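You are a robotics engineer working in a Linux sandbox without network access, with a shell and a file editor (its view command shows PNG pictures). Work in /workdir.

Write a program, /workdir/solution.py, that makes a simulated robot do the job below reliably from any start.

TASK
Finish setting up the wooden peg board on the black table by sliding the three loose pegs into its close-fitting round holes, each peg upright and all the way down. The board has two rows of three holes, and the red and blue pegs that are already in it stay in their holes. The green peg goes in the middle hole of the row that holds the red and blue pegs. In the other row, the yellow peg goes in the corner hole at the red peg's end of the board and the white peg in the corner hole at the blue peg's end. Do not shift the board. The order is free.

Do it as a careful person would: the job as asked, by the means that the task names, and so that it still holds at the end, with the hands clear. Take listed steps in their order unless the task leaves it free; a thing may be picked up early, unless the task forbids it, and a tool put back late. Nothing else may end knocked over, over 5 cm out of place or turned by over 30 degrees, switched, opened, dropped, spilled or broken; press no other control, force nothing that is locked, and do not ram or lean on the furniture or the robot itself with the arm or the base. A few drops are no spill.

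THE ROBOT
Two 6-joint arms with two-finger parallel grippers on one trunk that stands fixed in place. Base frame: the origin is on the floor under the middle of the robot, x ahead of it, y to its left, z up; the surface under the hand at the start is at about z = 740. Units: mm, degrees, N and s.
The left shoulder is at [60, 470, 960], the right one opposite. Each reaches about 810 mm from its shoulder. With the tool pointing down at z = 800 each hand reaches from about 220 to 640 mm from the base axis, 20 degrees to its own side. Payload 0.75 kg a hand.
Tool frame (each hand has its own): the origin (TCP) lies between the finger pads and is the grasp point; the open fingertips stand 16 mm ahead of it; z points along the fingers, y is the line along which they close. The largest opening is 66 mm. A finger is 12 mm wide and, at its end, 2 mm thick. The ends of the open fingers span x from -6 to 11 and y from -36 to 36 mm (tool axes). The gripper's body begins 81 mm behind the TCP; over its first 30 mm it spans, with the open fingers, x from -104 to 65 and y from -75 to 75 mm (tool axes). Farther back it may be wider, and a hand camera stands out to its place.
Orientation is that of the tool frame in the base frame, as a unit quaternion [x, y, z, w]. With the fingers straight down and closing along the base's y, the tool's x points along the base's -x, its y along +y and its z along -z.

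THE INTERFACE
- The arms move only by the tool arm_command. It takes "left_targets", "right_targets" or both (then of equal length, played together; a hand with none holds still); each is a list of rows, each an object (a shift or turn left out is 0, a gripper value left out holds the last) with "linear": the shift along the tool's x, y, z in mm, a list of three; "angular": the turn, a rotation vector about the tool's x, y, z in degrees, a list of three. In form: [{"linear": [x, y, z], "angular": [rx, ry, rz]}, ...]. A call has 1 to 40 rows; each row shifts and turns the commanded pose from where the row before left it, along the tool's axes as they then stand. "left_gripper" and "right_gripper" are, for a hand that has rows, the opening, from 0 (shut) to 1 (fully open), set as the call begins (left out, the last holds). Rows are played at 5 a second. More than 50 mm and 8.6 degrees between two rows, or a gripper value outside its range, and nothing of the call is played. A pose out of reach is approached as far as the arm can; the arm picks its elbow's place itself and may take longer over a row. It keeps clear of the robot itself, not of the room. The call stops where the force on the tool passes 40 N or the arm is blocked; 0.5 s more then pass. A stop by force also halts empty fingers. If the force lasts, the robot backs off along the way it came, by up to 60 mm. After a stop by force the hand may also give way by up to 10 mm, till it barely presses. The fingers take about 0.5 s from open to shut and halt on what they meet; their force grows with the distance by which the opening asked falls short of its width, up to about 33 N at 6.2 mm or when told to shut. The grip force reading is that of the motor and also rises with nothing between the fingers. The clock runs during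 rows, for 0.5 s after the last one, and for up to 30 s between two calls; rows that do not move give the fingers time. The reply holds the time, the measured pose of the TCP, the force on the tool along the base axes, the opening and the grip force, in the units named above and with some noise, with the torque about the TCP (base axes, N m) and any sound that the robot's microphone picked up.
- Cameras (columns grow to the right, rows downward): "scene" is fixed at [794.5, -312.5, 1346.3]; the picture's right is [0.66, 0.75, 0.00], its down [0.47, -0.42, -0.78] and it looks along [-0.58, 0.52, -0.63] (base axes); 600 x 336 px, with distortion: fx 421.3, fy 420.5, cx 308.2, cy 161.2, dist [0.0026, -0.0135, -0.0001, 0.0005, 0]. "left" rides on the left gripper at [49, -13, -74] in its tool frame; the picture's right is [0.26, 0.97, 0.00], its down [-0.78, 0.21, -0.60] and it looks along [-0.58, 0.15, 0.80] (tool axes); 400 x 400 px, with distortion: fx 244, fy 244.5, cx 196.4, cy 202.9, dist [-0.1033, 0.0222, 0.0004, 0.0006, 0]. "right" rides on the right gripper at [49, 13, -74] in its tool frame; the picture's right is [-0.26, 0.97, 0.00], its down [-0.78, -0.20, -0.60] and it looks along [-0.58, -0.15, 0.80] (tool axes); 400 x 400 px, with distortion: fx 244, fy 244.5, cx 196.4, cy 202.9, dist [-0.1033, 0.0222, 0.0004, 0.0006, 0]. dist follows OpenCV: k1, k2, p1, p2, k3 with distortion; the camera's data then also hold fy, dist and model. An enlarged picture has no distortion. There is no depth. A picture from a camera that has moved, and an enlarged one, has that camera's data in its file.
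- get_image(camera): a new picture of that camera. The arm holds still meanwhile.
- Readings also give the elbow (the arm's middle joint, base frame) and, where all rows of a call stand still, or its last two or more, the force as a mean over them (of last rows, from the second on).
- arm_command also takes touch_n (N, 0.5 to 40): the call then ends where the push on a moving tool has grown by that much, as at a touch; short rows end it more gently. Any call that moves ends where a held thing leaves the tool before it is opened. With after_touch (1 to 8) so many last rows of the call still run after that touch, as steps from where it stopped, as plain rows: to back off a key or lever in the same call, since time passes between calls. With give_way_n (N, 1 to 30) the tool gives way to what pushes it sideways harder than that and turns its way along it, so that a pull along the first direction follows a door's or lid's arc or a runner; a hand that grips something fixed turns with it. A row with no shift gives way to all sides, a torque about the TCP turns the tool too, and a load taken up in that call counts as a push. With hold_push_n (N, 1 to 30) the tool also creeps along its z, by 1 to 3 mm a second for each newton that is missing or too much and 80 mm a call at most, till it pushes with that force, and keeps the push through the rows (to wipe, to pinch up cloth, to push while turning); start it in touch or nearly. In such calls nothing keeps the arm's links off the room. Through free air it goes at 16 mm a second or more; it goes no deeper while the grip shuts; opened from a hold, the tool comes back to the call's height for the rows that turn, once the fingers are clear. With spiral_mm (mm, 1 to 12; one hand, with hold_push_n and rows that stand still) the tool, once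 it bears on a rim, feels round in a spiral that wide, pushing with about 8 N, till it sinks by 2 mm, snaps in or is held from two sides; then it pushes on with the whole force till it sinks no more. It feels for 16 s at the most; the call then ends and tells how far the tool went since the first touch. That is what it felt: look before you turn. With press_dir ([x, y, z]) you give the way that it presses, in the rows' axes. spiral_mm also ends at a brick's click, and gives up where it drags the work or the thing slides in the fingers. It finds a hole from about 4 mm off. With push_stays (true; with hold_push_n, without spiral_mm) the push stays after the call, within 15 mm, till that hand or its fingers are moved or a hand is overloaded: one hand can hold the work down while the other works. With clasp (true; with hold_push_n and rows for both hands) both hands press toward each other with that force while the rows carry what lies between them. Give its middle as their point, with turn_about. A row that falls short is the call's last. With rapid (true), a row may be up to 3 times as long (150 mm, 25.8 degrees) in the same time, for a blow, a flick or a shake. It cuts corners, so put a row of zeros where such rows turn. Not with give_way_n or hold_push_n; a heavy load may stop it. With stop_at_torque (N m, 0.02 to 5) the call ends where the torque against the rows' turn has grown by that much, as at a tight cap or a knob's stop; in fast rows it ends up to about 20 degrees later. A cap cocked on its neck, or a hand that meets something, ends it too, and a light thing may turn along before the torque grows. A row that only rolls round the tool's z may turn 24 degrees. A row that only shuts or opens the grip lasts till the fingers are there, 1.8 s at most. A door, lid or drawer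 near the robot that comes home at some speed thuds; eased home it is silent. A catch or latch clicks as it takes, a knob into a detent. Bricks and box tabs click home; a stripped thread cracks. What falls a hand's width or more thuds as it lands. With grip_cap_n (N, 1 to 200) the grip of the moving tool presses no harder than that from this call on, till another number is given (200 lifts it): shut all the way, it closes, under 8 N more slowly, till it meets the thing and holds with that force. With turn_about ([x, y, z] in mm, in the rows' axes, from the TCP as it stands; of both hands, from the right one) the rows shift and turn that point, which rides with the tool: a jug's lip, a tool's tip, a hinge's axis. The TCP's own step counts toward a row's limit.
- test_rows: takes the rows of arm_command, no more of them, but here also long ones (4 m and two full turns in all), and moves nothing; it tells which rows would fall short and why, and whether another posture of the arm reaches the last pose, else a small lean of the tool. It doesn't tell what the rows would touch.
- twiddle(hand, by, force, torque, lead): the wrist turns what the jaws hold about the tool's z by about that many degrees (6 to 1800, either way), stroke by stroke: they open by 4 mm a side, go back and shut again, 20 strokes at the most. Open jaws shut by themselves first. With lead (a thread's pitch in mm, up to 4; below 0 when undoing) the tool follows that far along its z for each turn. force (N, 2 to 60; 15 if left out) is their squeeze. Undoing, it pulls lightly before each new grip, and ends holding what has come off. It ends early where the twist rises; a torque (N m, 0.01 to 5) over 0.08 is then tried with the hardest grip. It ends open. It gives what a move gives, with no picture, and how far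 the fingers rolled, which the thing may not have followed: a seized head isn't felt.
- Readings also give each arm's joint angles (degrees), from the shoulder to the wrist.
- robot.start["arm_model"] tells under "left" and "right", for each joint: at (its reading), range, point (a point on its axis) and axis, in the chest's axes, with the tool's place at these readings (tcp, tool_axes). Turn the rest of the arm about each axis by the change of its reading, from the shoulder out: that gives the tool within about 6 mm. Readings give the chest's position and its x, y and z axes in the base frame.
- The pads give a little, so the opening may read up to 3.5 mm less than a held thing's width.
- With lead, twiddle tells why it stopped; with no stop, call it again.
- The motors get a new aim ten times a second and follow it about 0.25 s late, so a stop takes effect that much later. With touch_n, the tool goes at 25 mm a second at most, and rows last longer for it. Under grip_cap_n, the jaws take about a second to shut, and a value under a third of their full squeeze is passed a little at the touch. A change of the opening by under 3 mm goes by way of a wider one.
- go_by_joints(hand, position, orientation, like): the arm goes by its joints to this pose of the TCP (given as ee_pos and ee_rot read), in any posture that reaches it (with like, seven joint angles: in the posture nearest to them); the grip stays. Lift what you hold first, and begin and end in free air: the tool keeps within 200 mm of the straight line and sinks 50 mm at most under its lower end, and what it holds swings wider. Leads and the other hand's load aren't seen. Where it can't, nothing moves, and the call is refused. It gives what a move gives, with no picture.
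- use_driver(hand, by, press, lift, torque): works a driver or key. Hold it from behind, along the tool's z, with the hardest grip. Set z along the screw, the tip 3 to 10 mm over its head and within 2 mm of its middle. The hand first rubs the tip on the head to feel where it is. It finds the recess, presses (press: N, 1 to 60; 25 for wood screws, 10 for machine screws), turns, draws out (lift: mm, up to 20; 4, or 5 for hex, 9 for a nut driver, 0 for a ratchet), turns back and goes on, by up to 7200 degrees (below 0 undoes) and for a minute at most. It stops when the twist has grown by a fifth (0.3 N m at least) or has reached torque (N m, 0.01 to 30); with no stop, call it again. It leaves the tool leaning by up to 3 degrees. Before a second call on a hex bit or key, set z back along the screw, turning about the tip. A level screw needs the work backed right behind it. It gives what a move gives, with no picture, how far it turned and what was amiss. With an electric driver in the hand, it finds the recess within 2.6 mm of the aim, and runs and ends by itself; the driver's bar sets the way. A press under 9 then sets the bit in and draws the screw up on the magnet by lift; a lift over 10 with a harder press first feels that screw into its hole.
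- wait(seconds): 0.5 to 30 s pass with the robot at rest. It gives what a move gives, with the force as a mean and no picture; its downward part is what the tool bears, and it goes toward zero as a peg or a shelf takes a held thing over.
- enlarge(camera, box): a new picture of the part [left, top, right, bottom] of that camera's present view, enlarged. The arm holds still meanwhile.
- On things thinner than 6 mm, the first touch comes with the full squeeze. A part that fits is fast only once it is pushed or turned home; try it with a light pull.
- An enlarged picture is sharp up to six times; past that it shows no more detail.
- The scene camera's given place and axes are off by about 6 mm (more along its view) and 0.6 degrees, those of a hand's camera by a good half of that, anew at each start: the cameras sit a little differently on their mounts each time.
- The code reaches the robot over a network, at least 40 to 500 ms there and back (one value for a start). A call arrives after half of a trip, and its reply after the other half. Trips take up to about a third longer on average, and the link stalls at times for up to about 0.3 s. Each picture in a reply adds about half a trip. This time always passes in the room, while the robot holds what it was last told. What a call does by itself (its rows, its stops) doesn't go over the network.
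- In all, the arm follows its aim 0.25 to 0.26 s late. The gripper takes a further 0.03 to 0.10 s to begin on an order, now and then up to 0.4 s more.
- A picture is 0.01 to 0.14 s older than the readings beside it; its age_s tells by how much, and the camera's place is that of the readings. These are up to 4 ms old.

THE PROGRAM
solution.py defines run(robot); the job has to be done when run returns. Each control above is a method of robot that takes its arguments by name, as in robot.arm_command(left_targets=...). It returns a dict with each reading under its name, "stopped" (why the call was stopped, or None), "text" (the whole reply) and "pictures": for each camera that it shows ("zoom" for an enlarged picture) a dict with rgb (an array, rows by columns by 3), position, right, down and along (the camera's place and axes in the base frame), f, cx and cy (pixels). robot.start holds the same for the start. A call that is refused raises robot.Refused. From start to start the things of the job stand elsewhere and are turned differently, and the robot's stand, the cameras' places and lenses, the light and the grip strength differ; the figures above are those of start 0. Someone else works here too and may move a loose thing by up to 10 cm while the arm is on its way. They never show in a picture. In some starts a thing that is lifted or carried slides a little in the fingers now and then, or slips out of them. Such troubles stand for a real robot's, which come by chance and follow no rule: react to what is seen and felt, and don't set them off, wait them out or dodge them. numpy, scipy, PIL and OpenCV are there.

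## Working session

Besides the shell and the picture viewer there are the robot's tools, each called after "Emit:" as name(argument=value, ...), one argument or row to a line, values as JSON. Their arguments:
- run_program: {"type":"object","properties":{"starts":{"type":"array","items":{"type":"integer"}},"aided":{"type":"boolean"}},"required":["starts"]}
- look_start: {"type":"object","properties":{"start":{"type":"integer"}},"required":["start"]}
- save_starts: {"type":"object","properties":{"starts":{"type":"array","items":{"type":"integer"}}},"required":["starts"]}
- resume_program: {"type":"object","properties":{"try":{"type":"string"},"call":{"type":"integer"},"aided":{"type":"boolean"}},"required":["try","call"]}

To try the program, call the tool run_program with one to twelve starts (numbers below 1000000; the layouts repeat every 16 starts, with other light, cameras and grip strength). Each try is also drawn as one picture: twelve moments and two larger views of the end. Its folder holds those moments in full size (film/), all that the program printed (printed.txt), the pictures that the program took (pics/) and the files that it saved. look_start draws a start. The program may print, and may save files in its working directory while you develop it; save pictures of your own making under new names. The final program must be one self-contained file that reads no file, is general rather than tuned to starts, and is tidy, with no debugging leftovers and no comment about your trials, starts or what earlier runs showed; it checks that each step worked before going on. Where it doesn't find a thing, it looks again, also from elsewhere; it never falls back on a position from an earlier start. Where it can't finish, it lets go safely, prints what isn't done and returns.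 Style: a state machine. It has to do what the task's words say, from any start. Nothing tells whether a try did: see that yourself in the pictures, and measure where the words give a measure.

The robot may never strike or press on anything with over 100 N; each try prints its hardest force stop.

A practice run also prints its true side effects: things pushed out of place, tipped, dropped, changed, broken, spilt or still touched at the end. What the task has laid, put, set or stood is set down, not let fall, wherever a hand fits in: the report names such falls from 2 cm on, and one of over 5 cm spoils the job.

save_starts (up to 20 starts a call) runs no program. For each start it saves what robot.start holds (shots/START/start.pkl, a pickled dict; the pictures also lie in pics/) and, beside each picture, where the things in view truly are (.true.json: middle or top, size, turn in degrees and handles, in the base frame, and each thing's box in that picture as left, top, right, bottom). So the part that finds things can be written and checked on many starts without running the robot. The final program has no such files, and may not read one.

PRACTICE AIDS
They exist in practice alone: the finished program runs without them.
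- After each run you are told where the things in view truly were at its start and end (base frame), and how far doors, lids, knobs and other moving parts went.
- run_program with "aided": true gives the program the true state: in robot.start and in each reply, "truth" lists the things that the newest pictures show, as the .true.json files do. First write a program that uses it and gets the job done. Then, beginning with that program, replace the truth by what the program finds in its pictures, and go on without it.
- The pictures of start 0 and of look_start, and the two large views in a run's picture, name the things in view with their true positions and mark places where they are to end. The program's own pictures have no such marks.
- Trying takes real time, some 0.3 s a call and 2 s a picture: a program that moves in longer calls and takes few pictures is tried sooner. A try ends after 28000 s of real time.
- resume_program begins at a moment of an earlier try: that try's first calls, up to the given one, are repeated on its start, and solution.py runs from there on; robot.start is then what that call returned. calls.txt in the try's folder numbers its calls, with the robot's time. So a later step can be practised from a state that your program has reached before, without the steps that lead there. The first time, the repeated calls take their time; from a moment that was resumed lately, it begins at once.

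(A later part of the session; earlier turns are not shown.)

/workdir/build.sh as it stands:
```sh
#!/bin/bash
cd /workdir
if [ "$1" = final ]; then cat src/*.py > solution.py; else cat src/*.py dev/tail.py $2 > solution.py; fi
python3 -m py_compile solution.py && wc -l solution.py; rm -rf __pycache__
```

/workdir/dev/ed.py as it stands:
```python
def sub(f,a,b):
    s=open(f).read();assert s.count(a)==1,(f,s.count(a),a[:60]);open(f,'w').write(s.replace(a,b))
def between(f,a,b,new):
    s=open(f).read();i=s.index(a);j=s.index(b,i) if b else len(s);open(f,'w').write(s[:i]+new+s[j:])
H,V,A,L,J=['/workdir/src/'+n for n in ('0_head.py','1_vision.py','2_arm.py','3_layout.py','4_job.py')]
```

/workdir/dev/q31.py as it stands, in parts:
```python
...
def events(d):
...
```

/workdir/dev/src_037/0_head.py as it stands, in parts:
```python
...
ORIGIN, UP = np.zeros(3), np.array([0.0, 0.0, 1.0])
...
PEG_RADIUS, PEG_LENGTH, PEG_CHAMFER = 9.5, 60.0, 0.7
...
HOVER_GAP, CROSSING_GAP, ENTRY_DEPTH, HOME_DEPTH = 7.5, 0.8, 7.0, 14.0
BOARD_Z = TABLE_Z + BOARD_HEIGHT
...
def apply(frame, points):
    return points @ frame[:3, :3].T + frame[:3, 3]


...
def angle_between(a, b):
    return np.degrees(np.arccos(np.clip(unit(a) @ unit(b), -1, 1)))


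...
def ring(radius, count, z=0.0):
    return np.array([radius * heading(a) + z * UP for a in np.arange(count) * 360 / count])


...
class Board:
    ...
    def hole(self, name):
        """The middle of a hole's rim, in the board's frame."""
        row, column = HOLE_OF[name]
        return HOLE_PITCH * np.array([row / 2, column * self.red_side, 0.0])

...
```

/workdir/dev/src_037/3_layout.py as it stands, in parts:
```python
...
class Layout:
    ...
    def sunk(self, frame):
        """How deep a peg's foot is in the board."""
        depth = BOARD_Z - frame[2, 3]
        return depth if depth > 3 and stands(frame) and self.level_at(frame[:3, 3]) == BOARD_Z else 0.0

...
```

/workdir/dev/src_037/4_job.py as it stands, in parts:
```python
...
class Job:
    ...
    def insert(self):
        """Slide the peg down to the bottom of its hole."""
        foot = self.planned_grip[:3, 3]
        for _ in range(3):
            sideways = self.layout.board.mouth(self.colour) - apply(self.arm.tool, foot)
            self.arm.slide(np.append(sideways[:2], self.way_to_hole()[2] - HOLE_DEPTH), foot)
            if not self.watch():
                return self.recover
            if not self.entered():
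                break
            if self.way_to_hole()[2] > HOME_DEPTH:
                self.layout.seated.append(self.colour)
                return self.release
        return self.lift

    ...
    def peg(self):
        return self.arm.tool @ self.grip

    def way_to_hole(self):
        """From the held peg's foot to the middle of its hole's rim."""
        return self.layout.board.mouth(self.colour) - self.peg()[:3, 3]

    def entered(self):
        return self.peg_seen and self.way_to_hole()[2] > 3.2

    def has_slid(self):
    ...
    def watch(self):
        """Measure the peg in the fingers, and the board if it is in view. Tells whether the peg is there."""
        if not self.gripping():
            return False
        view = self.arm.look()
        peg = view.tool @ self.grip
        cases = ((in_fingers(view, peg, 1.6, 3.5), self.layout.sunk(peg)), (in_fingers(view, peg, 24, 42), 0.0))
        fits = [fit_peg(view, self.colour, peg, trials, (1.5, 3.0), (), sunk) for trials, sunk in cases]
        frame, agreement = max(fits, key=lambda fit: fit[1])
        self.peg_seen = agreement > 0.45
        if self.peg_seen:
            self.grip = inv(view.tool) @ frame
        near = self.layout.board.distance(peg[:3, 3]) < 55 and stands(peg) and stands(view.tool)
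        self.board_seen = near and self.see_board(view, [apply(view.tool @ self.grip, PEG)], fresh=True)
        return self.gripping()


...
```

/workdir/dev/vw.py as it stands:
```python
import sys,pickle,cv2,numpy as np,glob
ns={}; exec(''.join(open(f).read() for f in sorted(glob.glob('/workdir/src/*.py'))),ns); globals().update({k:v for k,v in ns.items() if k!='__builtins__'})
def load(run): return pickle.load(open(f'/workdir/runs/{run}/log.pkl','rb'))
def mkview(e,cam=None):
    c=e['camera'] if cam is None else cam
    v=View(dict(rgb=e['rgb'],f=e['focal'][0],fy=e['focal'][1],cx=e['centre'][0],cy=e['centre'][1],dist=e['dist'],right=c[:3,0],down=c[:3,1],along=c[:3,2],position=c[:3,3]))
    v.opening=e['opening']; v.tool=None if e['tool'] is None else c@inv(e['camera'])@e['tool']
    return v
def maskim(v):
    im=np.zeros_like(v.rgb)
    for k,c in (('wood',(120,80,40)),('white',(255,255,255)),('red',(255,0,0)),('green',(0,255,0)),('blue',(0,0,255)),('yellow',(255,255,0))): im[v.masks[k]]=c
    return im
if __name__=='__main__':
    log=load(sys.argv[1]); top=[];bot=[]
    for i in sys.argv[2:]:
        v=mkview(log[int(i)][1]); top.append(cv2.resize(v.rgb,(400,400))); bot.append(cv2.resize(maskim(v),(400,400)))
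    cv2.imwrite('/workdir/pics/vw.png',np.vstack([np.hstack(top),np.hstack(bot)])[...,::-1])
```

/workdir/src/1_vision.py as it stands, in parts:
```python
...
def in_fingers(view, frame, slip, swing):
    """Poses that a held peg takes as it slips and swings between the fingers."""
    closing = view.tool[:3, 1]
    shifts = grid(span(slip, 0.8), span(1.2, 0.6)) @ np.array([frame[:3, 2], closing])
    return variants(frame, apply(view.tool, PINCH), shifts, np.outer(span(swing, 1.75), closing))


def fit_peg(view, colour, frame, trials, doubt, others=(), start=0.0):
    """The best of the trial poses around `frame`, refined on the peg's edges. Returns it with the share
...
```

View /workdir/pics/vw.png

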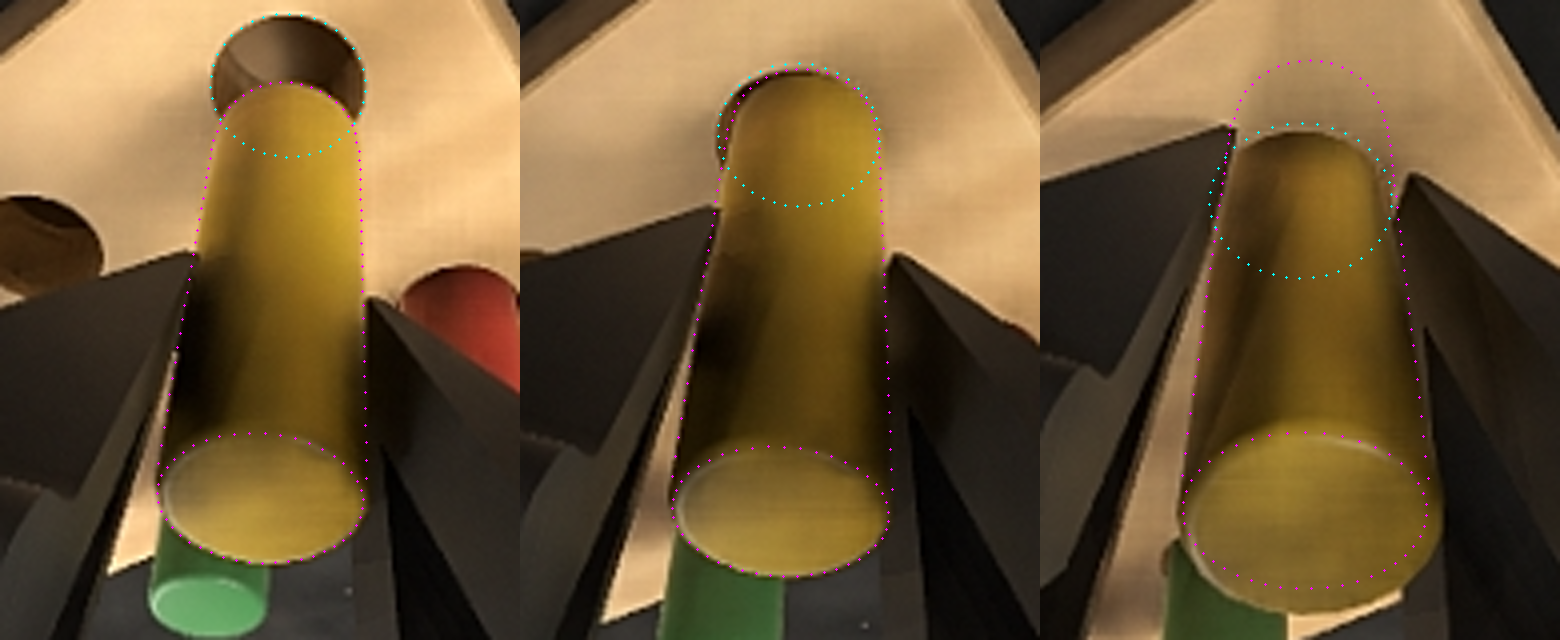

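```bash
cd /workdir && cat > dev/q52.py <<'E'
exec(open('/workdir/dev/q31.py').read().split("if __name__")[0])
import re
R=[]
for d in sorted(sum([glob.glob(f'runs/0{r}_start*') for r in range(22,38)],[])):
    try: ev=events(d)
    except FileNotFoundError: continue
    for i,v in enumerate(ev):
        if v['state']=='enter' and i+1<len(ev) and ev[i+1]['state']=='insert':
            j=i+1
            while j+1<len(ev) and ev[j+1]['state']=='insert': j+=1
            R.append((d[5:],v['col'],-v['rel'][2],norm(v['tilt']),v['ag'],j-i,-ev[j]['rel'][2],norm(ev[j]['tilt']),[round(float(-e['rel'][2]),1) for e in ev[i+1:j+1]]))
A=np.array([r[2:8] for r in R]); print(len(R)); print(np.percentile(A,[0,2,10,50,90,98,100],axis=0))
for r in R:
    if r[5]>1 or r[3]>5 or r[2]<4.5 or r[6]<15.5 or r[7]>5: print(r[0],r[1],np.array(r[2:8]),r[8])
E
python3 dev/q52.py
```

```text
164
[[ 3.2  0.1  0.6  1.0 12.9  0.1]
 [ 3.9  0.3  0.6  1.0 17.4  0.2]
 [ 4.8  0.7  0.7  1.0 17.9  0.5]
 [ 6.3  1.8  0.8  1.0 19.2  1.4]
 [ 8.3  3.6  0.9  1.0 20.3  2.9]
 [ 9.7  6.0  0.9  1.0 20.9  3.6]
 [11.5  9.2  1.0  3.0 21.5  8.4]]
025_start251 green [ 7.0  6.5  0.6  1.0 19.6  2.6] [19.6]
027_start904417 yellow [ 5.9  7.3  0.7  1.0 17.6  3.5] [17.6]
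028_start40006 yellow [ 5.7  5.1  0.7  1.0 20.3  1.5] [20.3]
028_start733355 yellow [ 3.9  1.1  0.7  1.0 18.5  0.2] [18.5]
028_start812400 green [ 6.6  6.3  0.6  1.0 19.8  1.6] [19.8]
028_start812400 white [ 3.8  0.6  0.8  1.0 18.0  0.8] [18.0]
028_start812400 yellow [ 4.1  1.3  0.9  1.0 18.0  0.7] [18.0]
035_start16 yellow [ 3.4  0.6  0.9  1.0 18.6  0.7] [18.6]
037_start613536 yellow [ 4.4  1.0  0.8  1.0 18.9  0.5] [18.9]
037_start844942 yellow [ 3.9  0.5  0.8  1.0 18.5  0.7] [18.5]
037_start851957 yellow [ 3.2  9.2  0.8  3.0 12.9  8.4] [9.7, 12.5, 12.9]
```

```bash
cd /workdir && python3 - <<'E'
exec(open('dev/ed.py').read())
sub(J,"        return self.peg_seen and self.way_to_hole()[2] > 3.2\n","        return self.peg_seen and self.way_to_hole()[2] > 3.2 and angle_between(self.peg()[:3, 2], UP) < 8\n")
sub(J,'''        cases = ((in_fingers(view, peg, 1.6, 3.5), self.layout.sunk(peg)), (in_fingers(view, peg, 24, 42), 0.0))
        fits = [fit_peg(view, self.colour, peg, trials, (1.5, 3.0), (), sunk) for trials, sunk in cases]
''','''        sunk = self.layout.sunk(peg)
        fits = [fit_peg(view, self.colour, peg, in_fingers(view, peg, slip, swing), (1.5, 3.0), (), hidden)
                for slip, swing, hidden in sorted({(1.6, 3.5, sunk), (24, 42, sunk), (24, 42, 0.0)})]
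''')
E
cat > dev/q53.py <<'E'
exec(open('/workdir/dev/vw.py').read().split("if __name__")[0])
np.set_printoptions(suppress=True,precision=1)
# wide+sunk case on every logged 'enter' view: does it ever claim a wrong depth?
n=0
for d in sorted(glob.glob('/workdir/runs/03[67]_start*'))+glob.glob('/workdir/runs/028_start*'):
    log=load(d.split('/')[-1]); by={}
    for k,e in log:
        if k=='fit_peg' and e['state'] in('enter',): by.setdefault(e['view'],[]).append(e)
    for i,es in by.items():
        e=es[0]; a=e['args']; v=mkview(log[i][1],e['camera']); best=max(es,key=lambda e:e['res'][1])['res']
        f,ag=fit_peg(v,a[0],a[1],in_fingers(v,a[1],24,42),(1.5,3.0),(),a[5]); n+=1
        df=f[:3,3]-best[0][:3,3]
        if ag>best[1] and (norm(df)>1.0): print(d[-14:],i,a[0],'sunk %.1f'%a[5],'old z %.1f ag %.2f new z %.1f ag %.2f'%(best[0][2,3]-BOARD_Z,best[1],f[2,3]-BOARD_Z,ag),df)
print(n)
E
OMP_NUM_THREADS=1 python3 dev/q53.py
```

```text
36_start440645 149 white sunk 5.9 old z 0.4 ag 0.71 new z 1.0 ag 0.82 [-1.5 -1.   0.6]
36_start522500 81 green sunk 6.9 old z -7.0 ag 0.66 new z -7.5 ag 0.73 [ 1.1  1.7 -0.5]
36_start522500 169 white sunk 6.4 old z -6.3 ag 0.72 new z -6.4 ag 0.80 [ 2.8  1.1 -0.1]
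36_start572163 206 white sunk 5.3 old z -5.5 ag 0.76 new z -4.5 ag 0.82 [3.7 0.7 1. ]
36_start661729 82 green sunk 6.8 old z -7.7 ag 0.67 new z -6.8 ag 0.69 [ 2.3 -2.3  0.9]
36_start819367 234 white sunk 5.9 old z -0.4 ag 0.71 new z -0.2 ag 0.77 [-1.2 -1.2  0.2]
36_start905000 245 yellow sunk 7.2 old z -7.5 ag 0.71 new z -7.5 ag 0.79 [ 1.2 -0.5  0. ]
37_start501059 270 yellow sunk 6.6 old z -6.8 ag 0.58 new z -6.8 ag 0.66 [-1.4  1.  -0. ]
37_start613536 246 white sunk 8.6 old z -9.0 ag 0.62 new z -8.1 ag 0.75 [1.5 1.1 0.9]
37_start727430 315 yellow sunk 6.6 old z -1.6 ag 0.71 new z -1.5 ag 0.75 [ 0.9 -0.7  0.1]
37_start841298 163 white sunk 6.4 old z -6.6 ag 0.75 new z -6.1 ag 0.78 [2.1 1.3 0.5]
37_start851957 98 green sunk 10.1 old z -10.7 ag 0.76 new z -10.3 ag 0.83 [1.1 1.2 0.4]
37_start851957 441 yellow sunk 16.2 old z -14.4 ag 0.44 new z -10.4 ag 0.75 [ 1.2 -1.4  4. ]
37_start902892 159 white sunk 5.7 old z -5.4 ag 0.67 new z -5.5 ag 0.75 [ 2.2  1.1 -0.1]
37_start981293 283 yellow sunk 8.5 old z -8.8 ag 0.77 new z -8.4 ag 0.80 [ 1.  -0.6  0.4]
28_start356677 191 white sunk 6.6 old z -6.6 ag 0.62 new z -7.0 ag 0.70 [ 2.2  1.4 -0.3]
028_start40006 86 green sunk 6.2 old z -6.8 ag 0.71 new z -6.1 ag 0.82 [1.6 1.6 0.7]
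28_start812400 83 green sunk 7.3 old z -7.0 ag 0.58 new z -7.7 ag 0.74 [-2.9 -3.4 -0.7]
28_start128874 77 green sunk 8.2 old z -8.7 ag 0.69 new z -8.2 ag 0.79 [1.8 1.2 0.5]
28_start219993 190 white sunk 7.2 old z -7.8 ag 0.76 new z -6.7 ag 0.87 [0.5 0.8 1. ]
113
```

```bash
cd /workdir && python3 - <<'E'
exec(open('dev/ed.py').read())
sub(J,"        return self.peg_seen and self.way_to_hole()[2] > 3.2 and angle_between(self.peg()[:3, 2], UP) < 8\n",
'''        """Whether the held peg's whole foot is below the rim."""
        return self.peg_seen and BOARD_Z - apply(self.peg(), ring(PEG_RADIUS, 12))[:, 2].max() > 2.7
''')
sub(J,'''        """Slide the peg down to the bottom of its hole."""''','''        """Slide the peg down to the bottom of its hole. One that goes in askew is drawn out, not forced."""''')
sub(J,'''            if not self.entered():
                break
            if self.way_to_hole()[2] > HOME_DEPTH:
                self.layout.seated.append(self.colour)
                return self.release
''','''            if self.entered() and self.way_to_hole()[2] > HOME_DEPTH:
                self.layout.seated.append(self.colour)
                return self.release
            if not self.entered() or angle_between(self.peg()[:3, 2], UP) > 8:
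                break
''')
E
./build.sh dev && awk 'length>120' src/*.py
```

```text
1540 solution.py
```

Emit:
run_program(
  starts=[902892,851957,260019,613536,511751,667592,657097,443002,411419,897756,593005,879918],
)

```text
start 902892: the program ran to its end; ended at 237 s after 101 calls; force stops 0; side effects: none; picture: runs/038_start902892/film.png
truly, at the start (base frame, mm): wooden peg middle [517.0, -56.0, 770.0], turned 146.0 degrees; back middle hole top [404.0, 42.0, 746.0], turned -90.0 degrees; wooden peg middle [400.0, 172.0, 770.0], turned -90.0 degrees; front left hole top [356.0, 90.0, 746.0], turned -90.0 degrees; wooden peg middle [367.0, -173.0, 770.0], turned 144.0 degrees; front right hole top [356.0, -6.0, 746.0], turned -90.0 degrees; wooden peg middle [404.0, 90.0, 776.0], turned -90.0 degrees; wooden peg middle [404.0, -6.0, 776.0], turned -90.0 degrees; peg board middle [380.0, 42.0, 753.0], turned -90.0 degrees; tumbler middle [645.0, 80.0, 786.0], turned -90.0 degrees
truly, at the end (base frame, mm): wooden peg middle [404.0, 42.0, 776.0], turned -174.0 degrees; back middle hole top [404.0, 42.0, 746.0], turned -90.0 degrees; wooden peg middle [356.0, 90.0, 776.0], turned -100.0 degrees; front left hole top [356.0, 90.0, 746.0], turned -90.0 degrees; wooden peg middle [356.0, -6.0, 776.0], turned 155.0 degrees; front right hole top [356.0, -6.0, 746.0], turned -90.0 degrees; foam ball middle [676.0, -451.0, 772.0], turned -87.0 degrees; wooden peg middle [404.0, 90.0, 776.0], turned -90.0 degrees
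SiAGLcaeIR iAGLcaeIR iiAGLcaeIR iF | calls 101 pics 37 t 237 real 226

start 851957: the program ran to its end; ended at 263 s after 119 calls; force stops 0; side effects: none; picture: runs/038_start851957/film.png
truly, at the start (base frame, mm): wooden peg middle [461.0, -72.0, 770.0], turned -151.0 degrees; back middle hole top [354.0, 71.0, 746.0], turned -90.0 degrees; wooden peg middle [350.0, 201.0, 770.0], turned -90.0 degrees; front left hole top [306.0, 119.0, 746.0], turned -90.0 degrees; wooden peg middle [332.0, -37.0, 770.0], turned -43.0 degrees; front right hole top [306.0, 23.0, 746.0], turned -90.0 degrees; wooden peg middle [354.0, 119.0, 776.0], turned -90.0 degrees; peg board middle [330.0, 71.0, 753.0], turned -90.0 degrees; wooden peg middle [354.0, 23.0, 776.0], turned -90.0 degrees; tumbler middle [595.0, 80.0, 786.0], turned -90.0 degrees; lid middle [730.0, 80.0, 900.0], turned -60.0 degrees; travel mug middle [730.0, 80.0, 816.0], turned -60.0 degrees
truly, at the end (base frame, mm): wooden peg middle [354.0, 71.0, 776.0], turned -130.0 degrees; back middle hole top [354.0, 71.0, 746.0], turned -90.0 degrees; wooden peg middle [306.0, 119.0, 776.0], turned -101.0 degrees; front left hole top [306.0, 119.0, 746.0], turned -90.0 degrees; wooden peg middle [306.0, 23.0, 776.0], turned -40.0 degrees; front right hole top [306.0, 23.0, 746.0], turned -90.0 degrees; foam ball middle [626.0, -451.0, 772.0], turned -87.0 degrees; wooden peg middle [354.0, 119.0, 776.0], turned -90.0 degrees; second target rod middle [702.0, -446.0, 774.0], turned to 0.0 degrees (shut 0.0, open 8.0); foam ball middle [658.0, -642.0, 773.0], turned -75.0 degrees
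truly, parts that move: second target rod turns from 0 (shut) to 8 (open) degrees: 0 at the start, 0 to 0 on the way, 0 at the end
SiAGLcaeIR iAGLcaeLcaeIR iiAGLcaeIR iF | calls 119 pics 41 t 263 real 268

start 260019: the program ran to its end; ended at 229 s after 104 calls; force stops 0; side effects: none; picture: runs/038_start260019/film.png
truly, at the start (base frame, mm): wooden peg middle [433.0, -97.0, 770.0], turned -120.0 degrees; back middle hole top [304.0, 70.0, 746.0], turned -90.0 degrees; wooden peg middle [300.0, 200.0, 770.0], turned -90.0 degrees; front left hole top [256.0, 118.0, 746.0], turned -90.0 degrees; wooden peg middle [282.0, -147.0, 770.0], turned 36.0 degrees; front right hole top [256.0, 22.0, 746.0], turned -90.0 degrees; wooden peg middle [304.0, 118.0, 776.0], turned -90.0 degrees; wooden peg middle [304.0, 22.0, 776.0], turned -90.0 degrees; peg board middle [280.0, 70.0, 753.0], turned -90.0 degrees; tumbler middle [545.0, 30.0, 786.0], turned -90.0 degrees; lid middle [680.0, 30.0, 900.0], turned -60.0 degrees; travel mug middle [680.0, 30.0, 816.0], turned -60.0 degrees; spare ball middle [640.0, 393.0, 775.0], turned -90.0 degrees; spare ball middle [634.0, 466.0, 775.0], turned -90.0 degrees
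truly, at the end (base frame, mm): wooden peg middle [304.0, 70.0, 776.0], turned -97.0 degrees; back middle hole top [304.0, 70.0, 746.0], turned -90.0 degrees; wooden peg middle [256.0, 118.0, 776.0], turned -71.0 degrees; front left hole top [256.0, 118.0, 746.0], turned -90.0 degrees; wooden peg middle [256.0, 21.0, 776.0], turned 69.0 degrees; front right hole top [256.0, 22.0, 746.0], turned -90.0 degrees; foam ball middle [576.0, -501.0, 772.0], turned -87.0 degrees; spare ball middle [634.0, 466.0, 775.0], turned -90.0 degrees; spare ball middle [640.0, 393.0, 775.0], turned -90.0 degrees; second target rod middle [652.0, -496.0, 774.0], turned to 0.0 degrees (shut 0.0, open 8.0); wooden peg middle [304.0, 118.0, 776.0], turned -90.0 degrees; foam ball middle [608.0, -692.0, 773.0], turned -75.0 degrees; spare ball middle [703.0, 463.0, 775.0], turned -90.0 degrees; ball tray middle [700.0, 430.0, 757.0], turned -88.0 degrees
truly, parts that move: second target rod turns from 0 (shut) to 8 (open) degrees: 0 at the start, 0 to 0 on the way, 0 at the end
SiAGLcaeIR iAGLcaeIR iiAGLcaeIR iF | calls 104 pics 38 t 228 real 225

start 613536: the program ran to its end; ended at 275 s after 121 calls; force stops 0; side effects: none; picture: runs/038_start613536/film.png
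truly, at the start (base frame, mm): wooden peg middle [518.0, -67.0, 770.0], turned -159.0 degrees; back middle hole top [448.0, 50.0, 746.0], turned -90.0 degrees; wooden peg middle [444.0, 180.0, 770.0], turned -90.0 degrees; front left hole top [400.0, 98.0, 746.0], turned -90.0 degrees; wooden peg middle [416.0, -88.0, 770.0], turned 5.0 degrees; front right hole top [400.0, 2.0, 746.0], turned -90.0 degrees; wooden peg middle [448.0, 98.0, 776.0], turned -90.0 degrees; peg board middle [424.0, 50.0, 753.0], turned -90.0 degrees; wooden peg middle [448.0, 2.0, 776.0], turned -90.0 degrees; foam ball middle [614.0, -788.0, 770.0], turned -53.0 degrees; foam ball middle [620.0, -877.0, 783.0], turned -57.0 degrees; foam ball middle [658.0, -592.0, 773.0], turned -75.0 degrees; tumbler middle [595.0, 130.0, 786.0], turned -90.0 degrees; fourth target rod middle [697.0, -727.0, 772.0], turned to 0.0 degrees (shut 0.0, open 8.0); sixth target rod middle [697.0, -827.0, 783.0], turned to 0.0 degrees (shut 0.0, open 8.0); fifth target rod middle [717.0, -577.0, 774.0], turned to 0.0 degrees (shut 0.0, open 8.0)
truly, at the end (base frame, mm): wooden peg middle [447.0, 50.0, 776.0], turned -125.0 degrees; back middle hole top [447.0, 50.0, 746.0], turned -90.0 degrees; wooden peg middle [399.0, 98.0, 776.0], turned -98.0 degrees; front left hole top [399.0, 98.0, 746.0], turned -90.0 degrees; wooden peg middle [399.0, 2.0, 776.0], turned 15.0 degrees; front right hole top [399.0, 2.0, 746.0], turned -90.0 degrees; foam ball middle [626.0, -401.0, 772.0], turned -87.0 degrees; foam ball middle [658.0, -592.0, 773.0], turned -75.0 degrees; spare ball middle [690.0, 493.0, 775.0], turned -90.0 degrees; wooden peg middle [447.0, 98.0, 776.0], turned -90.0 degrees; spare ball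 middle [684.0, 566.0, 775.0], turned -90.0 degrees; second target rod middle [702.0, -396.0, 774.0], turned to 0.0 degrees (shut 0.0, open 8.0)
truly, parts that move: fourth target rod turns from 0 (shut) to 8 (open) degrees: 0 at the start, 0 to 0 on the way, 0 at the end; sixth target rod turns from 0 (shut) to 8 (open) degrees: 0 at the start, 0 to 0 on the way, 0 at the end; fifth target rod turns from 0 (shut) to 8 (open) degrees: 0 at the start, 0 to 0 on the way, 0 at the end; second target rod turns from 0 (shut) to 8 (open) degrees: 0 at the start, 0 to 0 on the way, 0 at the end; first target rod turns from 0 (shut) to 8 (open) degrees: -0 at the start, -0 to -0 on the way, -0 at the end
SiAGLcaeIR iAGLcaeLcaeIR iiAGLcaeIR iF | calls 121 pics 41 t 274 real 276

start 511751: the program ran to its end; ended at 230 s after 115 calls; force stops 0; side effects: none; picture: runs/038_start511751/film.png
truly, at the start (base frame, mm): wooden peg middle [408.0, -194.0, 770.0], turned -33.0 degrees; back middle hole top [354.0, 40.0, 746.0], turned -90.0 degrees; wooden peg middle [350.0, 170.0, 770.0], turned -90.0 degrees; front left hole top [306.0, 88.0, 746.0], turned -90.0 degrees; wooden peg middle [289.0, -81.0, 770.0], turned 70.0 degrees; front right hole top [306.0, -8.0, 746.0], turned -90.0 degrees; wooden peg middle [354.0, 88.0, 776.0], turned -90.0 degrees; wooden peg middle [354.0, -8.0, 776.0], turned -90.0 degrees; peg board middle [330.0, 40.0, 753.0], turned -90.0 degrees; tumbler middle [595.0, 30.0, 786.0], turned -90.0 degrees; lid middle [730.0, 30.0, 900.0], turned -60.0 degrees; travel mug middle [730.0, 30.0, 816.0], turned -60.0 degrees; spare ball middle [690.0, 393.0, 775.0], turned -90.0 degrees
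truly, at the end (base frame, mm): wooden peg middle [355.0, 40.0, 776.0], turned -7.0 degrees; back middle hole top [355.0, 40.0, 746.0], turned -90.0 degrees; wooden peg middle [307.0, 88.0, 776.0], turned -94.0 degrees; front left hole top [307.0, 88.0, 746.0], turned -90.0 degrees; wooden peg middle [307.0, -9.0, 776.0], turned 70.0 degrees; front right hole top [307.0, -8.0, 746.0], turned -90.0 degrees; foam ball middle [626.0, -501.0, 772.0], turned -87.0 degrees; wooden peg middle [355.0, 88.0, 776.0], turned -90.0 degrees; spare ball middle [690.0, 393.0, 775.0], turned -90.0 degrees; second target rod middle [702.0, -496.0, 774.0], turned to 0.0 degrees (shut 0.0, open 8.0)
truly, parts that move: second target rod turns from 0 (shut) to 8 (open) degrees: 0 at the start, 0 to 0 on the way, 0 at the end
SiAGLcaeIR iAGLcaeIR iiAGLcaeLcaeIR iF | calls 115 pics 40 t 230 real 246

start 667592: the program ran to its end; ended at 208 s after 104 calls; force stops 0; side effects: none; picture: runs/038_start667592/film.png
truly, at the start (base frame, mm): wooden peg middle [479.0, 35.0, 770.0], turned -105.0 degrees; back middle hole top [354.0, 169.0, 746.0], turned -90.0 degrees; wooden peg middle [350.0, 299.0, 770.0], turned -90.0 degrees; front left hole top [306.0, 217.0, 746.0], turned -90.0 degrees; wooden peg middle [305.0, 48.0, 770.0], turned 89.0 degrees; front right hole top [306.0, 121.0, 746.0], turned -90.0 degrees; wooden peg middle [354.0, 217.0, 776.0], turned -90.0 degrees; foam ball middle [658.0, -592.0, 773.0], turned -75.0 degrees; peg board middle [330.0, 169.0, 753.0], turned -90.0 degrees; foam ball middle [615.0, -788.0, 770.0], turned -53.0 degrees; foam ball middle [626.0, -401.0, 772.0], turned -87.0 degrees; wooden peg middle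 [354.0, 121.0, 776.0], turned -90.0 degrees; fifth target rod middle [717.0, -577.0, 774.0], turned to 0.0 degrees (shut 0.0, open 8.0); fourth target rod middle [697.0, -727.0, 772.0], turned to 0.0 degrees (shut 0.0, open 8.0); spare ball middle [690.0, 493.0, 775.0], turned -90.0 degrees; spare ball middle [684.0, 566.0, 775.0], turned -90.0 degrees
truly, at the end (base frame, mm): wooden peg middle [354.0, 169.0, 776.0], turned -98.0 degrees; back middle hole top [354.0, 169.0, 746.0], turned -90.0 degrees; wooden peg middle [306.0, 217.0, 776.0], turned -105.0 degrees; front left hole top [306.0, 217.0, 746.0], turned -90.0 degrees; wooden peg middle [306.0, 121.0, 776.0], turned 94.0 degrees; front right hole top [306.0, 121.0, 746.0], turned -90.0 degrees; wooden peg middle [354.0, 217.0, 776.0], turned -90.0 degrees; peg board middle [330.0, 169.0, 753.0], turned -90.0 degrees; foam ball middle [626.0, -401.0, 772.0], turned -87.0 degrees; wooden peg middle [354.0, 121.0, 776.0], turned -90.0 degrees; foam ball middle [658.0, -592.0, 773.0], turned -75.0 degrees; spare ball middle [690.0, 493.0, 775.0], turned -90.0 degrees; second target rod middle [702.0, -396.0, 774.0], turned to 0.0 degrees (shut 0.0, open 8.0)
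truly, parts that move: fifth target rod turns from 0 (shut) to 8 (open) degrees: 0 at the start, 0 to 0 on the way, 0 at the end; fourth target rod turns from 0 (shut) to 8 (open) degrees: 0 at the start, 0 to 0 on the way, 0 at the end; second target rod turns from 0 (shut) to 8 (open) degrees: 0 at the start, 0 to 0 on the way, 0 at the end
SiAGLcaeIR iAGLcaeIR iAGLcaeIR iF | calls 104 pics 37 t 208 real 226

start 657097: the program ran to its end; ended at 203 s after 102 calls; force stops 0; side effects: none; picture: runs/038_start657097/film.png
truly, at the start (base frame, mm): wooden peg middle [459.0, -62.0, 770.0], turned -177.0 degrees; back middle hole top [354.0, 38.0, 746.0], turned -90.0 degrees; wooden peg middle [350.0, 168.0, 770.0], turned -90.0 degrees; front left hole top [306.0, 86.0, 746.0], turned -90.0 degrees; wooden peg middle [326.0, -206.0, 770.0], turned -60.0 degrees; front right hole top [306.0, -10.0, 746.0], turned -90.0 degrees; wooden peg middle [354.0, 86.0, 776.0], turned -90.0 degrees; wooden peg middle [354.0, -10.0, 776.0], turned -90.0 degrees; peg board middle [330.0, 38.0, 753.0], turned -90.0 degrees; tumbler middle [595.0, 80.0, 786.0], turned -90.0 degrees; lid middle [730.0, 80.0, 900.0], turned -60.0 degrees
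truly, at the end (base frame, mm): wooden peg middle [355.0, 38.0, 776.0], turned -155.0 degrees; back middle hole top [354.0, 38.0, 746.0], turned -90.0 degrees; wooden peg middle [307.0, 86.0, 776.0], turned -102.0 degrees; front left hole top [306.0, 86.0, 746.0], turned -90.0 degrees; wooden peg middle [306.0, -11.0, 776.0], turned -48.0 degrees; front right hole top [306.0, -10.0, 746.0], turned -90.0 degrees; foam ball middle [626.0, -451.0, 772.0], turned -87.0 degrees; wooden peg middle [354.0, 86.0, 776.0], turned -90.0 degrees; second target rod middle [702.0, -446.0, 774.0], turned to 0.0 degrees (shut 0.0, open 8.0); foam ball middle [658.0, -642.0, 773.0], turned -75.0 degrees
truly, parts that move: second target rod turns from 0 (shut) to 8 (open) degrees: 0 at the start, 0 to 0 on the way, 0 at the end
SiAGLcaeIR iAGLcaeIR iiAGLcaeIR iF | calls 102 pics 38 t 203 real 212

start 443002: the program ran to its end; ended at 228 s after 105 calls; force stops 0; side effects: none; picture: runs/038_start443002/film.png
truly, at the start (base frame, mm): wooden peg middle [429.0, -125.0, 770.0], turned 82.0 degrees; back middle hole top [363.0, 0.0, 746.0], turned -90.0 degrees; wooden peg middle [359.0, 130.0, 770.0], turned -90.0 degrees; front left hole top [315.0, 48.0, 746.0], turned -90.0 degrees; wooden peg middle [283.0, -153.0, 770.0], turned 180.0 degrees; front right hole top [315.0, -48.0, 746.0], turned -90.0 degrees; wooden peg middle [363.0, 48.0, 776.0], turned -90.0 degrees; wooden peg middle [363.0, -48.0, 776.0], turned -90.0 degrees; peg board middle [339.0, 0.0, 753.0], turned -90.0 degrees; tumbler middle [545.0, 80.0, 786.0], turned -90.0 degrees; lid middle [680.0, 80.0, 900.0], turned -60.0 degrees; foam ball middle [576.0, -451.0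, 772.0], turned -87.0 degrees; travel mug middle [680.0, 80.0, 816.0], turned -60.0 degrees; second target rod middle [652.0, -446.0, 774.0], turned to 0.0 degrees (shut 0.0, open 8.0)
truly, at the end (base frame, mm): wooden peg middle [364.0, 0.0, 776.0], turned 102.0 degrees; back middle hole top [363.0, 0.0, 746.0], turned -90.0 degrees; wooden peg middle [315.0, 48.0, 776.0], turned -101.0 degrees; front left hole top [315.0, 48.0, 746.0], turned -90.0 degrees; wooden peg middle [315.0, -48.0, 776.0], turned -172.0 degrees; front right hole top [315.0, -48.0, 746.0], turned -90.0 degrees; foam ball middle [576.0, -451.0, 772.0], turned -87.0 degrees; second target rod middle [652.0, -446.0, 774.0], turned to 0.0 degrees (shut 0.0, open 8.0); foam ball middle [608.0, -642.0, 773.0], turned -75.0 degrees; fifth target rod middle [667.0, -627.0, 774.0], turned to 0.0 degrees (shut 0.0, open 8.0)
truly, parts that move: second target rod turns from 0 (shut) to 8 (open) degrees: 0 at the start, 0 to 0 on the way, 0 at the end; fifth target rod turns from 0 (shut) to 8 (open) degrees: 0 at the start, 0 to 0 on the way, 0 at the end
SiAGLcaeIR iAGLcaeIR iiAGLcaeIR iF | calls 105 pics 37 t 228 real 236

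start 411419: the program ran to its end; ended at 210 s after 103 calls; force stops 0; side effects: none; picture: runs/038_start411419/film.png
truly, at the start (base frame, mm): wooden peg middle [543.0, -182.0, 770.0], turned 10.0 degrees; back middle hole top [450.0, 0.0, 746.0], turned -90.0 degrees; wooden peg middle [446.0, 130.0, 770.0], turned -90.0 degrees; front left hole top [402.0, 48.0, 746.0], turned -90.0 degrees; wooden peg middle [421.0, -143.0, 770.0], turned 154.0 degrees; front right hole top [402.0, -48.0, 746.0], turned -90.0 degrees; wooden peg middle [450.0, -48.0, 776.0], turned -90.0 degrees; peg board middle [426.0, 0.0, 753.0], turned -90.0 degrees; wooden peg middle [450.0, 48.0, 776.0], turned -90.0 degrees; foam ball middle [626.0, -451.0, 772.0], turned -87.0 degrees; second target rod middle [702.0, -446.0, 774.0], turned to 0.0 degrees (shut 0.0, open 8.0); tumbler middle [595.0, 80.0, 786.0], turned -90.0 degrees; foam ball middle [791.0, -337.0, 772.0], turned -83.0 degrees
truly, at the end (base frame, mm): wooden peg middle [449.0, 0.0, 776.0], turned 40.0 degrees; back middle hole top [450.0, 0.0, 746.0], turned -90.0 degrees; wooden peg middle [402.0, 48.0, 776.0], turned -95.0 degrees; front left hole top [402.0, 48.0, 746.0], turned -90.0 degrees; wooden peg middle [401.0, -48.0, 776.0], turned 165.0 degrees; front right hole top [402.0, -48.0, 746.0], turned -90.0 degrees; foam ball middle [626.0, -451.0, 772.0], turned -87.0 degrees; second target rod middle [702.0, -446.0, 774.0], turned to 0.0 degrees (shut 0.0, open 8.0); foam ball middle [658.0, -642.0, 773.0], turned -75.0 degrees
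truly, parts that move: second target rod turns from 0 (shut) to 8 (open) degrees: 0 at the start, 0 to 0 on the way, 0 at the end; first target rod turns from 0 (shut) to 8 (open) degrees: -0 at the start, -0 to -0 on the way, -0 at the end
SiAGLcaeIR iAGLcaeIR iiAGLcaeIR iF | calls 103 pics 38 t 210 real 233

start 897756: the program ran to its end; ended at 208 s after 96 calls; force stops 0; side effects: none; picture: runs/038_start897756/film.png
truly, at the start (base frame, mm): wooden peg middle [517.0, -56.0, 770.0], turned 146.0 degrees; back middle hole top [404.0, 42.0, 746.0], turned -90.0 degrees; wooden peg middle [400.0, 172.0, 770.0], turned -90.0 degrees; front left hole top [356.0, 90.0, 746.0], turned -90.0 degrees; wooden peg middle [367.0, -173.0, 770.0], turned 144.0 degrees; front right hole top [356.0, -6.0, 746.0], turned -90.0 degrees; wooden peg middle [404.0, 90.0, 776.0], turned -90.0 degrees; peg board middle [380.0, 42.0, 753.0], turned -90.0 degrees; wooden peg middle [404.0, -6.0, 776.0], turned -90.0 degrees; tumbler middle [645.0, 80.0, 786.0], turned -90.0 degrees; lid middle [780.0, 80.0, 900.0], turned -60.0 degrees; travel mug middle [780.0, 80.0, 816.0], turned -60.0 degrees
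truly, at the end (base frame, mm): wooden peg middle [405.0, 42.0, 776.0], turned -176.0 degrees; back middle hole top [404.0, 42.0, 746.0], turned -90.0 degrees; wooden peg middle [356.0, 90.0, 776.0], turned -98.0 degrees; front left hole top [356.0, 90.0, 746.0], turned -90.0 degrees; wooden peg middle [357.0, -6.0, 776.0], turned 155.0 degrees; front right hole top [356.0, -6.0, 746.0], turned -90.0 degrees; foam ball middle [676.0, -451.0, 772.0], turned -87.0 degrees; wooden peg middle [404.0, 90.0, 776.0], turned -90.0 degrees
SiAGLcaeIR iAGLcaeIR iiAGLcaeIR iF | calls 96 pics 36 t 208 real 209

start 593005: the program ran to its end; ended at 214 s after 105 calls; force stops 0; side effects: none; picture: runs/038_start593005/film.png
truly, at the start (base frame, mm): wooden peg middle [563.0, -216.0, 770.0], turned -75.0 degrees; back middle hole top [440.0, -50.0, 746.0], turned -90.0 degrees; wooden peg middle [436.0, 80.0, 770.0], turned -90.0 degrees; front left hole top [392.0, -2.0, 746.0], turned -90.0 degrees; wooden peg middle [388.0, -295.0, 770.0], turned -84.0 degrees; front right hole top [392.0, -98.0, 746.0], turned -90.0 degrees; wooden peg middle [440.0, -2.0, 776.0], turned -90.0 degrees; peg board middle [416.0, -50.0, 753.0], turned -90.0 degrees; wooden peg middle [440.0, -98.0, 776.0], turned -90.0 degrees; tumbler middle [645.0, 30.0, 786.0], turned -90.0 degrees; foam ball middle [676.0, -501.0, 772.0], turned -87.0 degrees; second target rod middle [752.0, -496.0, 774.0], turned to 0.0 degrees (shut 0.0, open 8.0); lid middle [780.0, 30.0, 900.0], turned -60.0 degrees
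truly, at the end (base frame, mm): wooden peg middle [440.0, -50.0, 776.0], turned -56.0 degrees; back middle hole top [440.0, -50.0, 746.0], turned -90.0 degrees; wooden peg middle [392.0, -2.0, 776.0], turned -92.0 degrees; front left hole top [392.0, -2.0, 746.0], turned -90.0 degrees; wooden peg middle [392.0, -98.0, 776.0], turned -65.0 degrees; front right hole top [392.0, -98.0, 746.0], turned -90.0 degrees; foam ball middle [676.0, -501.0, 772.0], turned -87.0 degrees; wooden peg middle [440.0, -98.0, 776.0], turned -90.0 degrees
truly, parts that move: second target rod turns from 0 (shut) to 8 (open) degrees: 0 at the start, 0 to 0 on the way, 0 at the end; first target rod turns from 0 (shut) to 8 (open) degrees: -0 at the start, -0 to -0 on the way, -0 at the end
SiAGLcaeIR iAGLcaeIR iiAGLcaeIR iF | calls 105 pics 39 t 214 real 226

start 879918: the program ran to its end; ended at 289 s after 123 calls; force stops 0; side effects: none; picture: runs/038_start879918/film.png
truly, at the start (base frame, mm): wooden peg middle [511.0, -33.0, 770.0], turned 154.0 degrees; back middle hole top [385.0, 50.0, 746.0], turned -90.0 degrees; wooden peg middle [381.0, 180.0, 770.0], turned -90.0 degrees; front left hole top [337.0, 98.0, 746.0], turned -90.0 degrees; wooden peg middle [328.0, -84.0, 770.0], turned -139.0 degrees; front right hole top [337.0, 2.0, 746.0], turned -90.0 degrees; wooden peg middle [385.0, 98.0, 776.0], turned -90.0 degrees; peg board middle [361.0, 50.0, 753.0], turned -90.0 degrees; wooden peg middle [385.0, 2.0, 776.0], turned -90.0 degrees; tumbler middle [595.0, 130.0, 786.0], turned -90.0 degrees; lid middle [730.0, 130.0, 900.0], turned -60.0 degrees
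truly, at the end (base frame, mm): wooden peg middle [385.0, 50.0, 776.0], turned -167.0 degrees; back middle hole top [385.0, 50.0, 746.0], turned -90.0 degrees; wooden peg middle [337.0, 98.0, 776.0], turned -105.0 degrees; front left hole top [337.0, 98.0, 746.0], turned -90.0 degrees; wooden peg middle [338.0, 2.0, 776.0], turned -132.0 degrees; front right hole top [337.0, 2.0, 746.0], turned -90.0 degrees; foam ball middle [626.0, -401.0, 772.0], turned -87.0 degrees; foam ball middle [658.0, -592.0, 773.0], turned -75.0 degrees; wooden peg middle [385.0, 98.0, 776.0], turned -90.0 degrees; spare ball middle [690.0, 493.0, 775.0], turned -90.0 degrees; spare ball middle [684.0, 566.0, 775.0], turned -90.0 degrees; second target rod middle [702.0, -396.0, 774.0], turned to 0.0 degrees (shut 0.0, open 8.0)
truly, parts that move: second target rod turns from 0 (shut) to 8 (open) degrees: 0 at the start, 0 to 0 on the way, 0 at the end
SiAGLcaeIR iAGLcaeIR iiAGLcaeIR iF | calls 123 pics 40 t 289 real 276
```

View /workdir/runs/038_start902892/film.png

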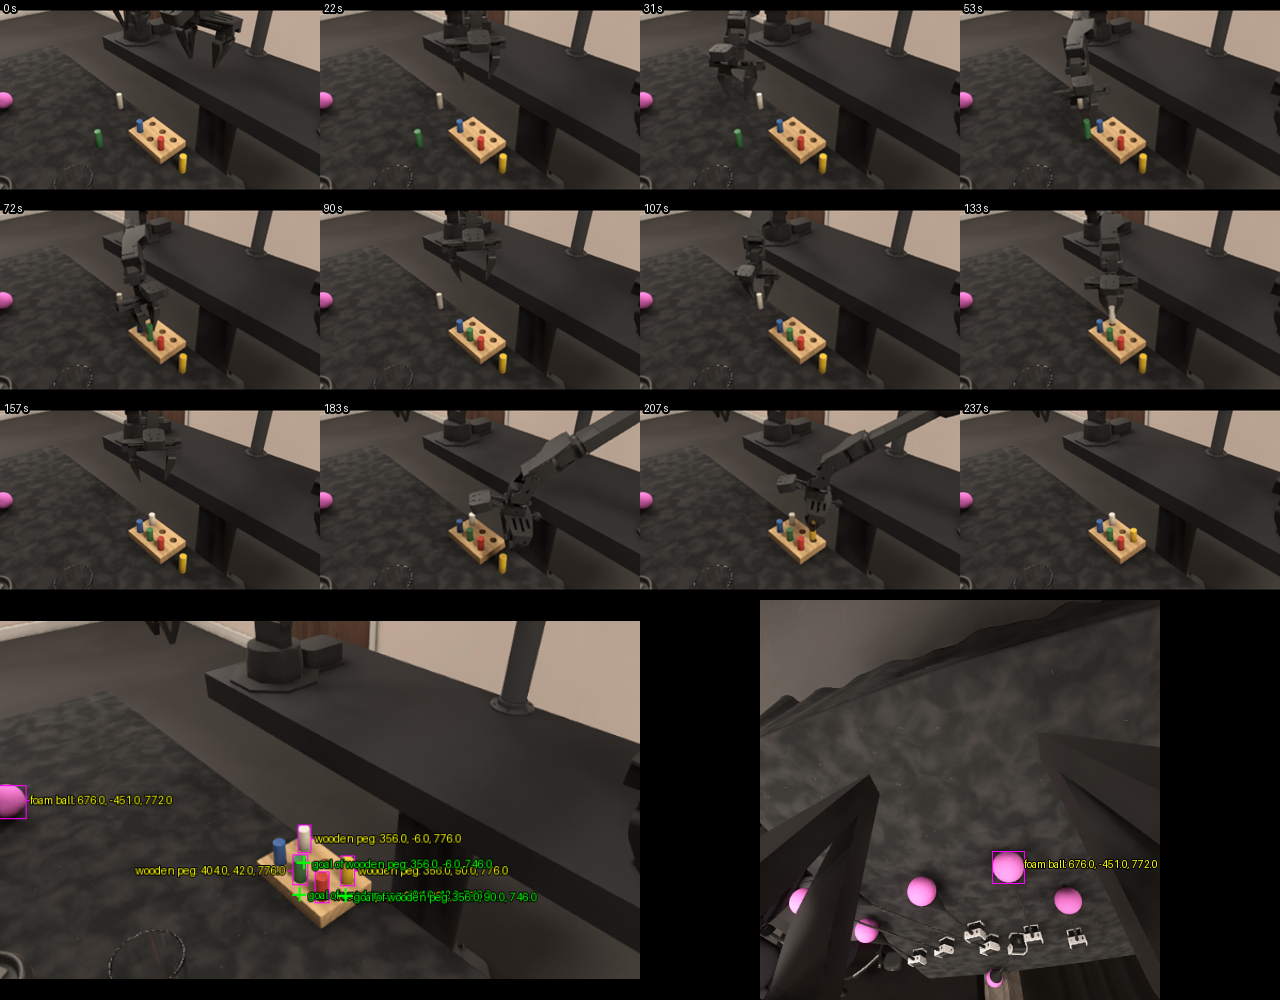

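```bash
cd /workdir && cp -r src dev/src_038 && cat dev/x_drop.py; echo ------; cat dev/x_moved.py; echo -----; cat build.sh; python3 dev/q31.py 038; grep -c trim runs/038_*/trace.txt
```

```text
_dropped = set(); _carry = Job.carry
_rng = None
def _dropcarry(self):
    global _rng
    if _rng is None: _rng = np.random.default_rng(int(abs(self.robot.start["left_ee_pos"][0] * 10 + self.robot.start["pictures"]["scene"]["rgb"][100, 100, 0])))
    if self.colour in _DROP and self.colour not in _dropped:
        _dropped.add(self.colour); arm = self.arm
        way = self.layout.route(np.append(self.peg()[:2, 3], CARRY_Z), np.append(self.layout.board.mouth(self.colour)[:2], CARRY_Z), self.colour)
        step = (way[1] - way[0]) * _rng.uniform(0.1, 0.4)
        d = unit(step) * min(norm(step), 40)
        if norm(step - d) > 3: arm.travel(shifted(arm.tool, step - d), stride=12)
        here = arm.chain.forward(arm.aim)[0]
        aims = [arm.chain.solve(shifted(here, d * k), arm.aim) for k in (0.33, 0.66, 1)]
        for _ in range(50):
            want = here @ pose(turn(24 * heading(_rng.uniform(0, 360))))
            if arm.chain.spare_reach(want) > 55 and arm.chain.posture(want) is not None: break
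        tilt = arm.chain.solve(want, arm.aim)
        try:
            arm._play([tilt]); arm._play([a + tilt - arm.chain.solve(here, arm.aim) for a in aims], **{f"{arm.side}_gripper": 0.42})
        except Interrupted: pass
        arm.set_opening(0)
        _say("DROPPED at", self.peg()[:3, 3])
        raise Interrupted("test drop")
    return _carry(self)
Job.carry = _dropcarry
_DROP = ("green", "white")
------

_moved = set(); _carry = Job.carry; _approach = Job.approach
def _mcarry(self):
    if self.colour == "white" and "board" not in _moved:
        _moved.add("board"); b = self.layout.board
        self.layout.board = b.moved(shifted(b.frame, np.array([-15.0, -65.0, 0])) @ pose(turn(8 * UP)))
        self.putting = self.into_hole(self.arm, self.colour, self.grip)[1]
    return _carry(self)
def _mapproach(self):
    if self.colour != "white" and self.colour not in _moved:
        _moved.add(self.colour); by = np.array([-35.0, -90.0, 0]) if self.colour == "green" else np.array([20.0, 95.0, 0])
        self.taking = shifted(self.taking, by); self.layout.loose[self.colour] = shifted(self.layout.loose[self.colour], by)
    return _approach(self)
Job.carry, Job.approach = _mcarry, _mapproach
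-----
#!/bin/bash
cd /workdir
if [ "$1" = final ]; then cat src/*.py > solution.py; else cat src/*.py dev/tail.py $2 > solution.py; fi
python3 -m py_compile solution.py && wc -l solution.py; rm -rf __pycache__
038_start511751 ye v277 before [ 2.0 -0.4  7.1] rim [-2.1  1.4  1.1] tilt [ 0.9 -0.5] los [ 0.5  0.0 -0.9]
038_start613536 wh v162 before [1.1 0.4 6.8] rim [-1.3  0.8  0.6] tilt [ 2.0 -1.8] los [ 0.5  0.0 -0.9]
038_start851957 wh v195 before [1.1 0.8 8.1] rim [-4.4  0.1  1.6] tilt [4.3 0.5] los [ 0.5  0.0 -0.9]
runs/038_start260019/trace.txt:9
runs/038_start411419/trace.txt:9
runs/038_start443002/trace.txt:13
runs/038_start511751/trace.txt:15
runs/038_start593005/trace.txt:9
runs/038_start613536/trace.txt:19
runs/038_start657097/trace.txt:7
runs/038_start667592/trace.txt:16
runs/038_start851957/trace.txt:16
runs/038_start879918/trace.txt:23
runs/038_start897756/trace.txt:5
runs/038_start902892/trace.txt:9
```

```bash
cd /workdir && ./build.sh dev dev/x_moved.py
```

```text
1554 solution.py
```

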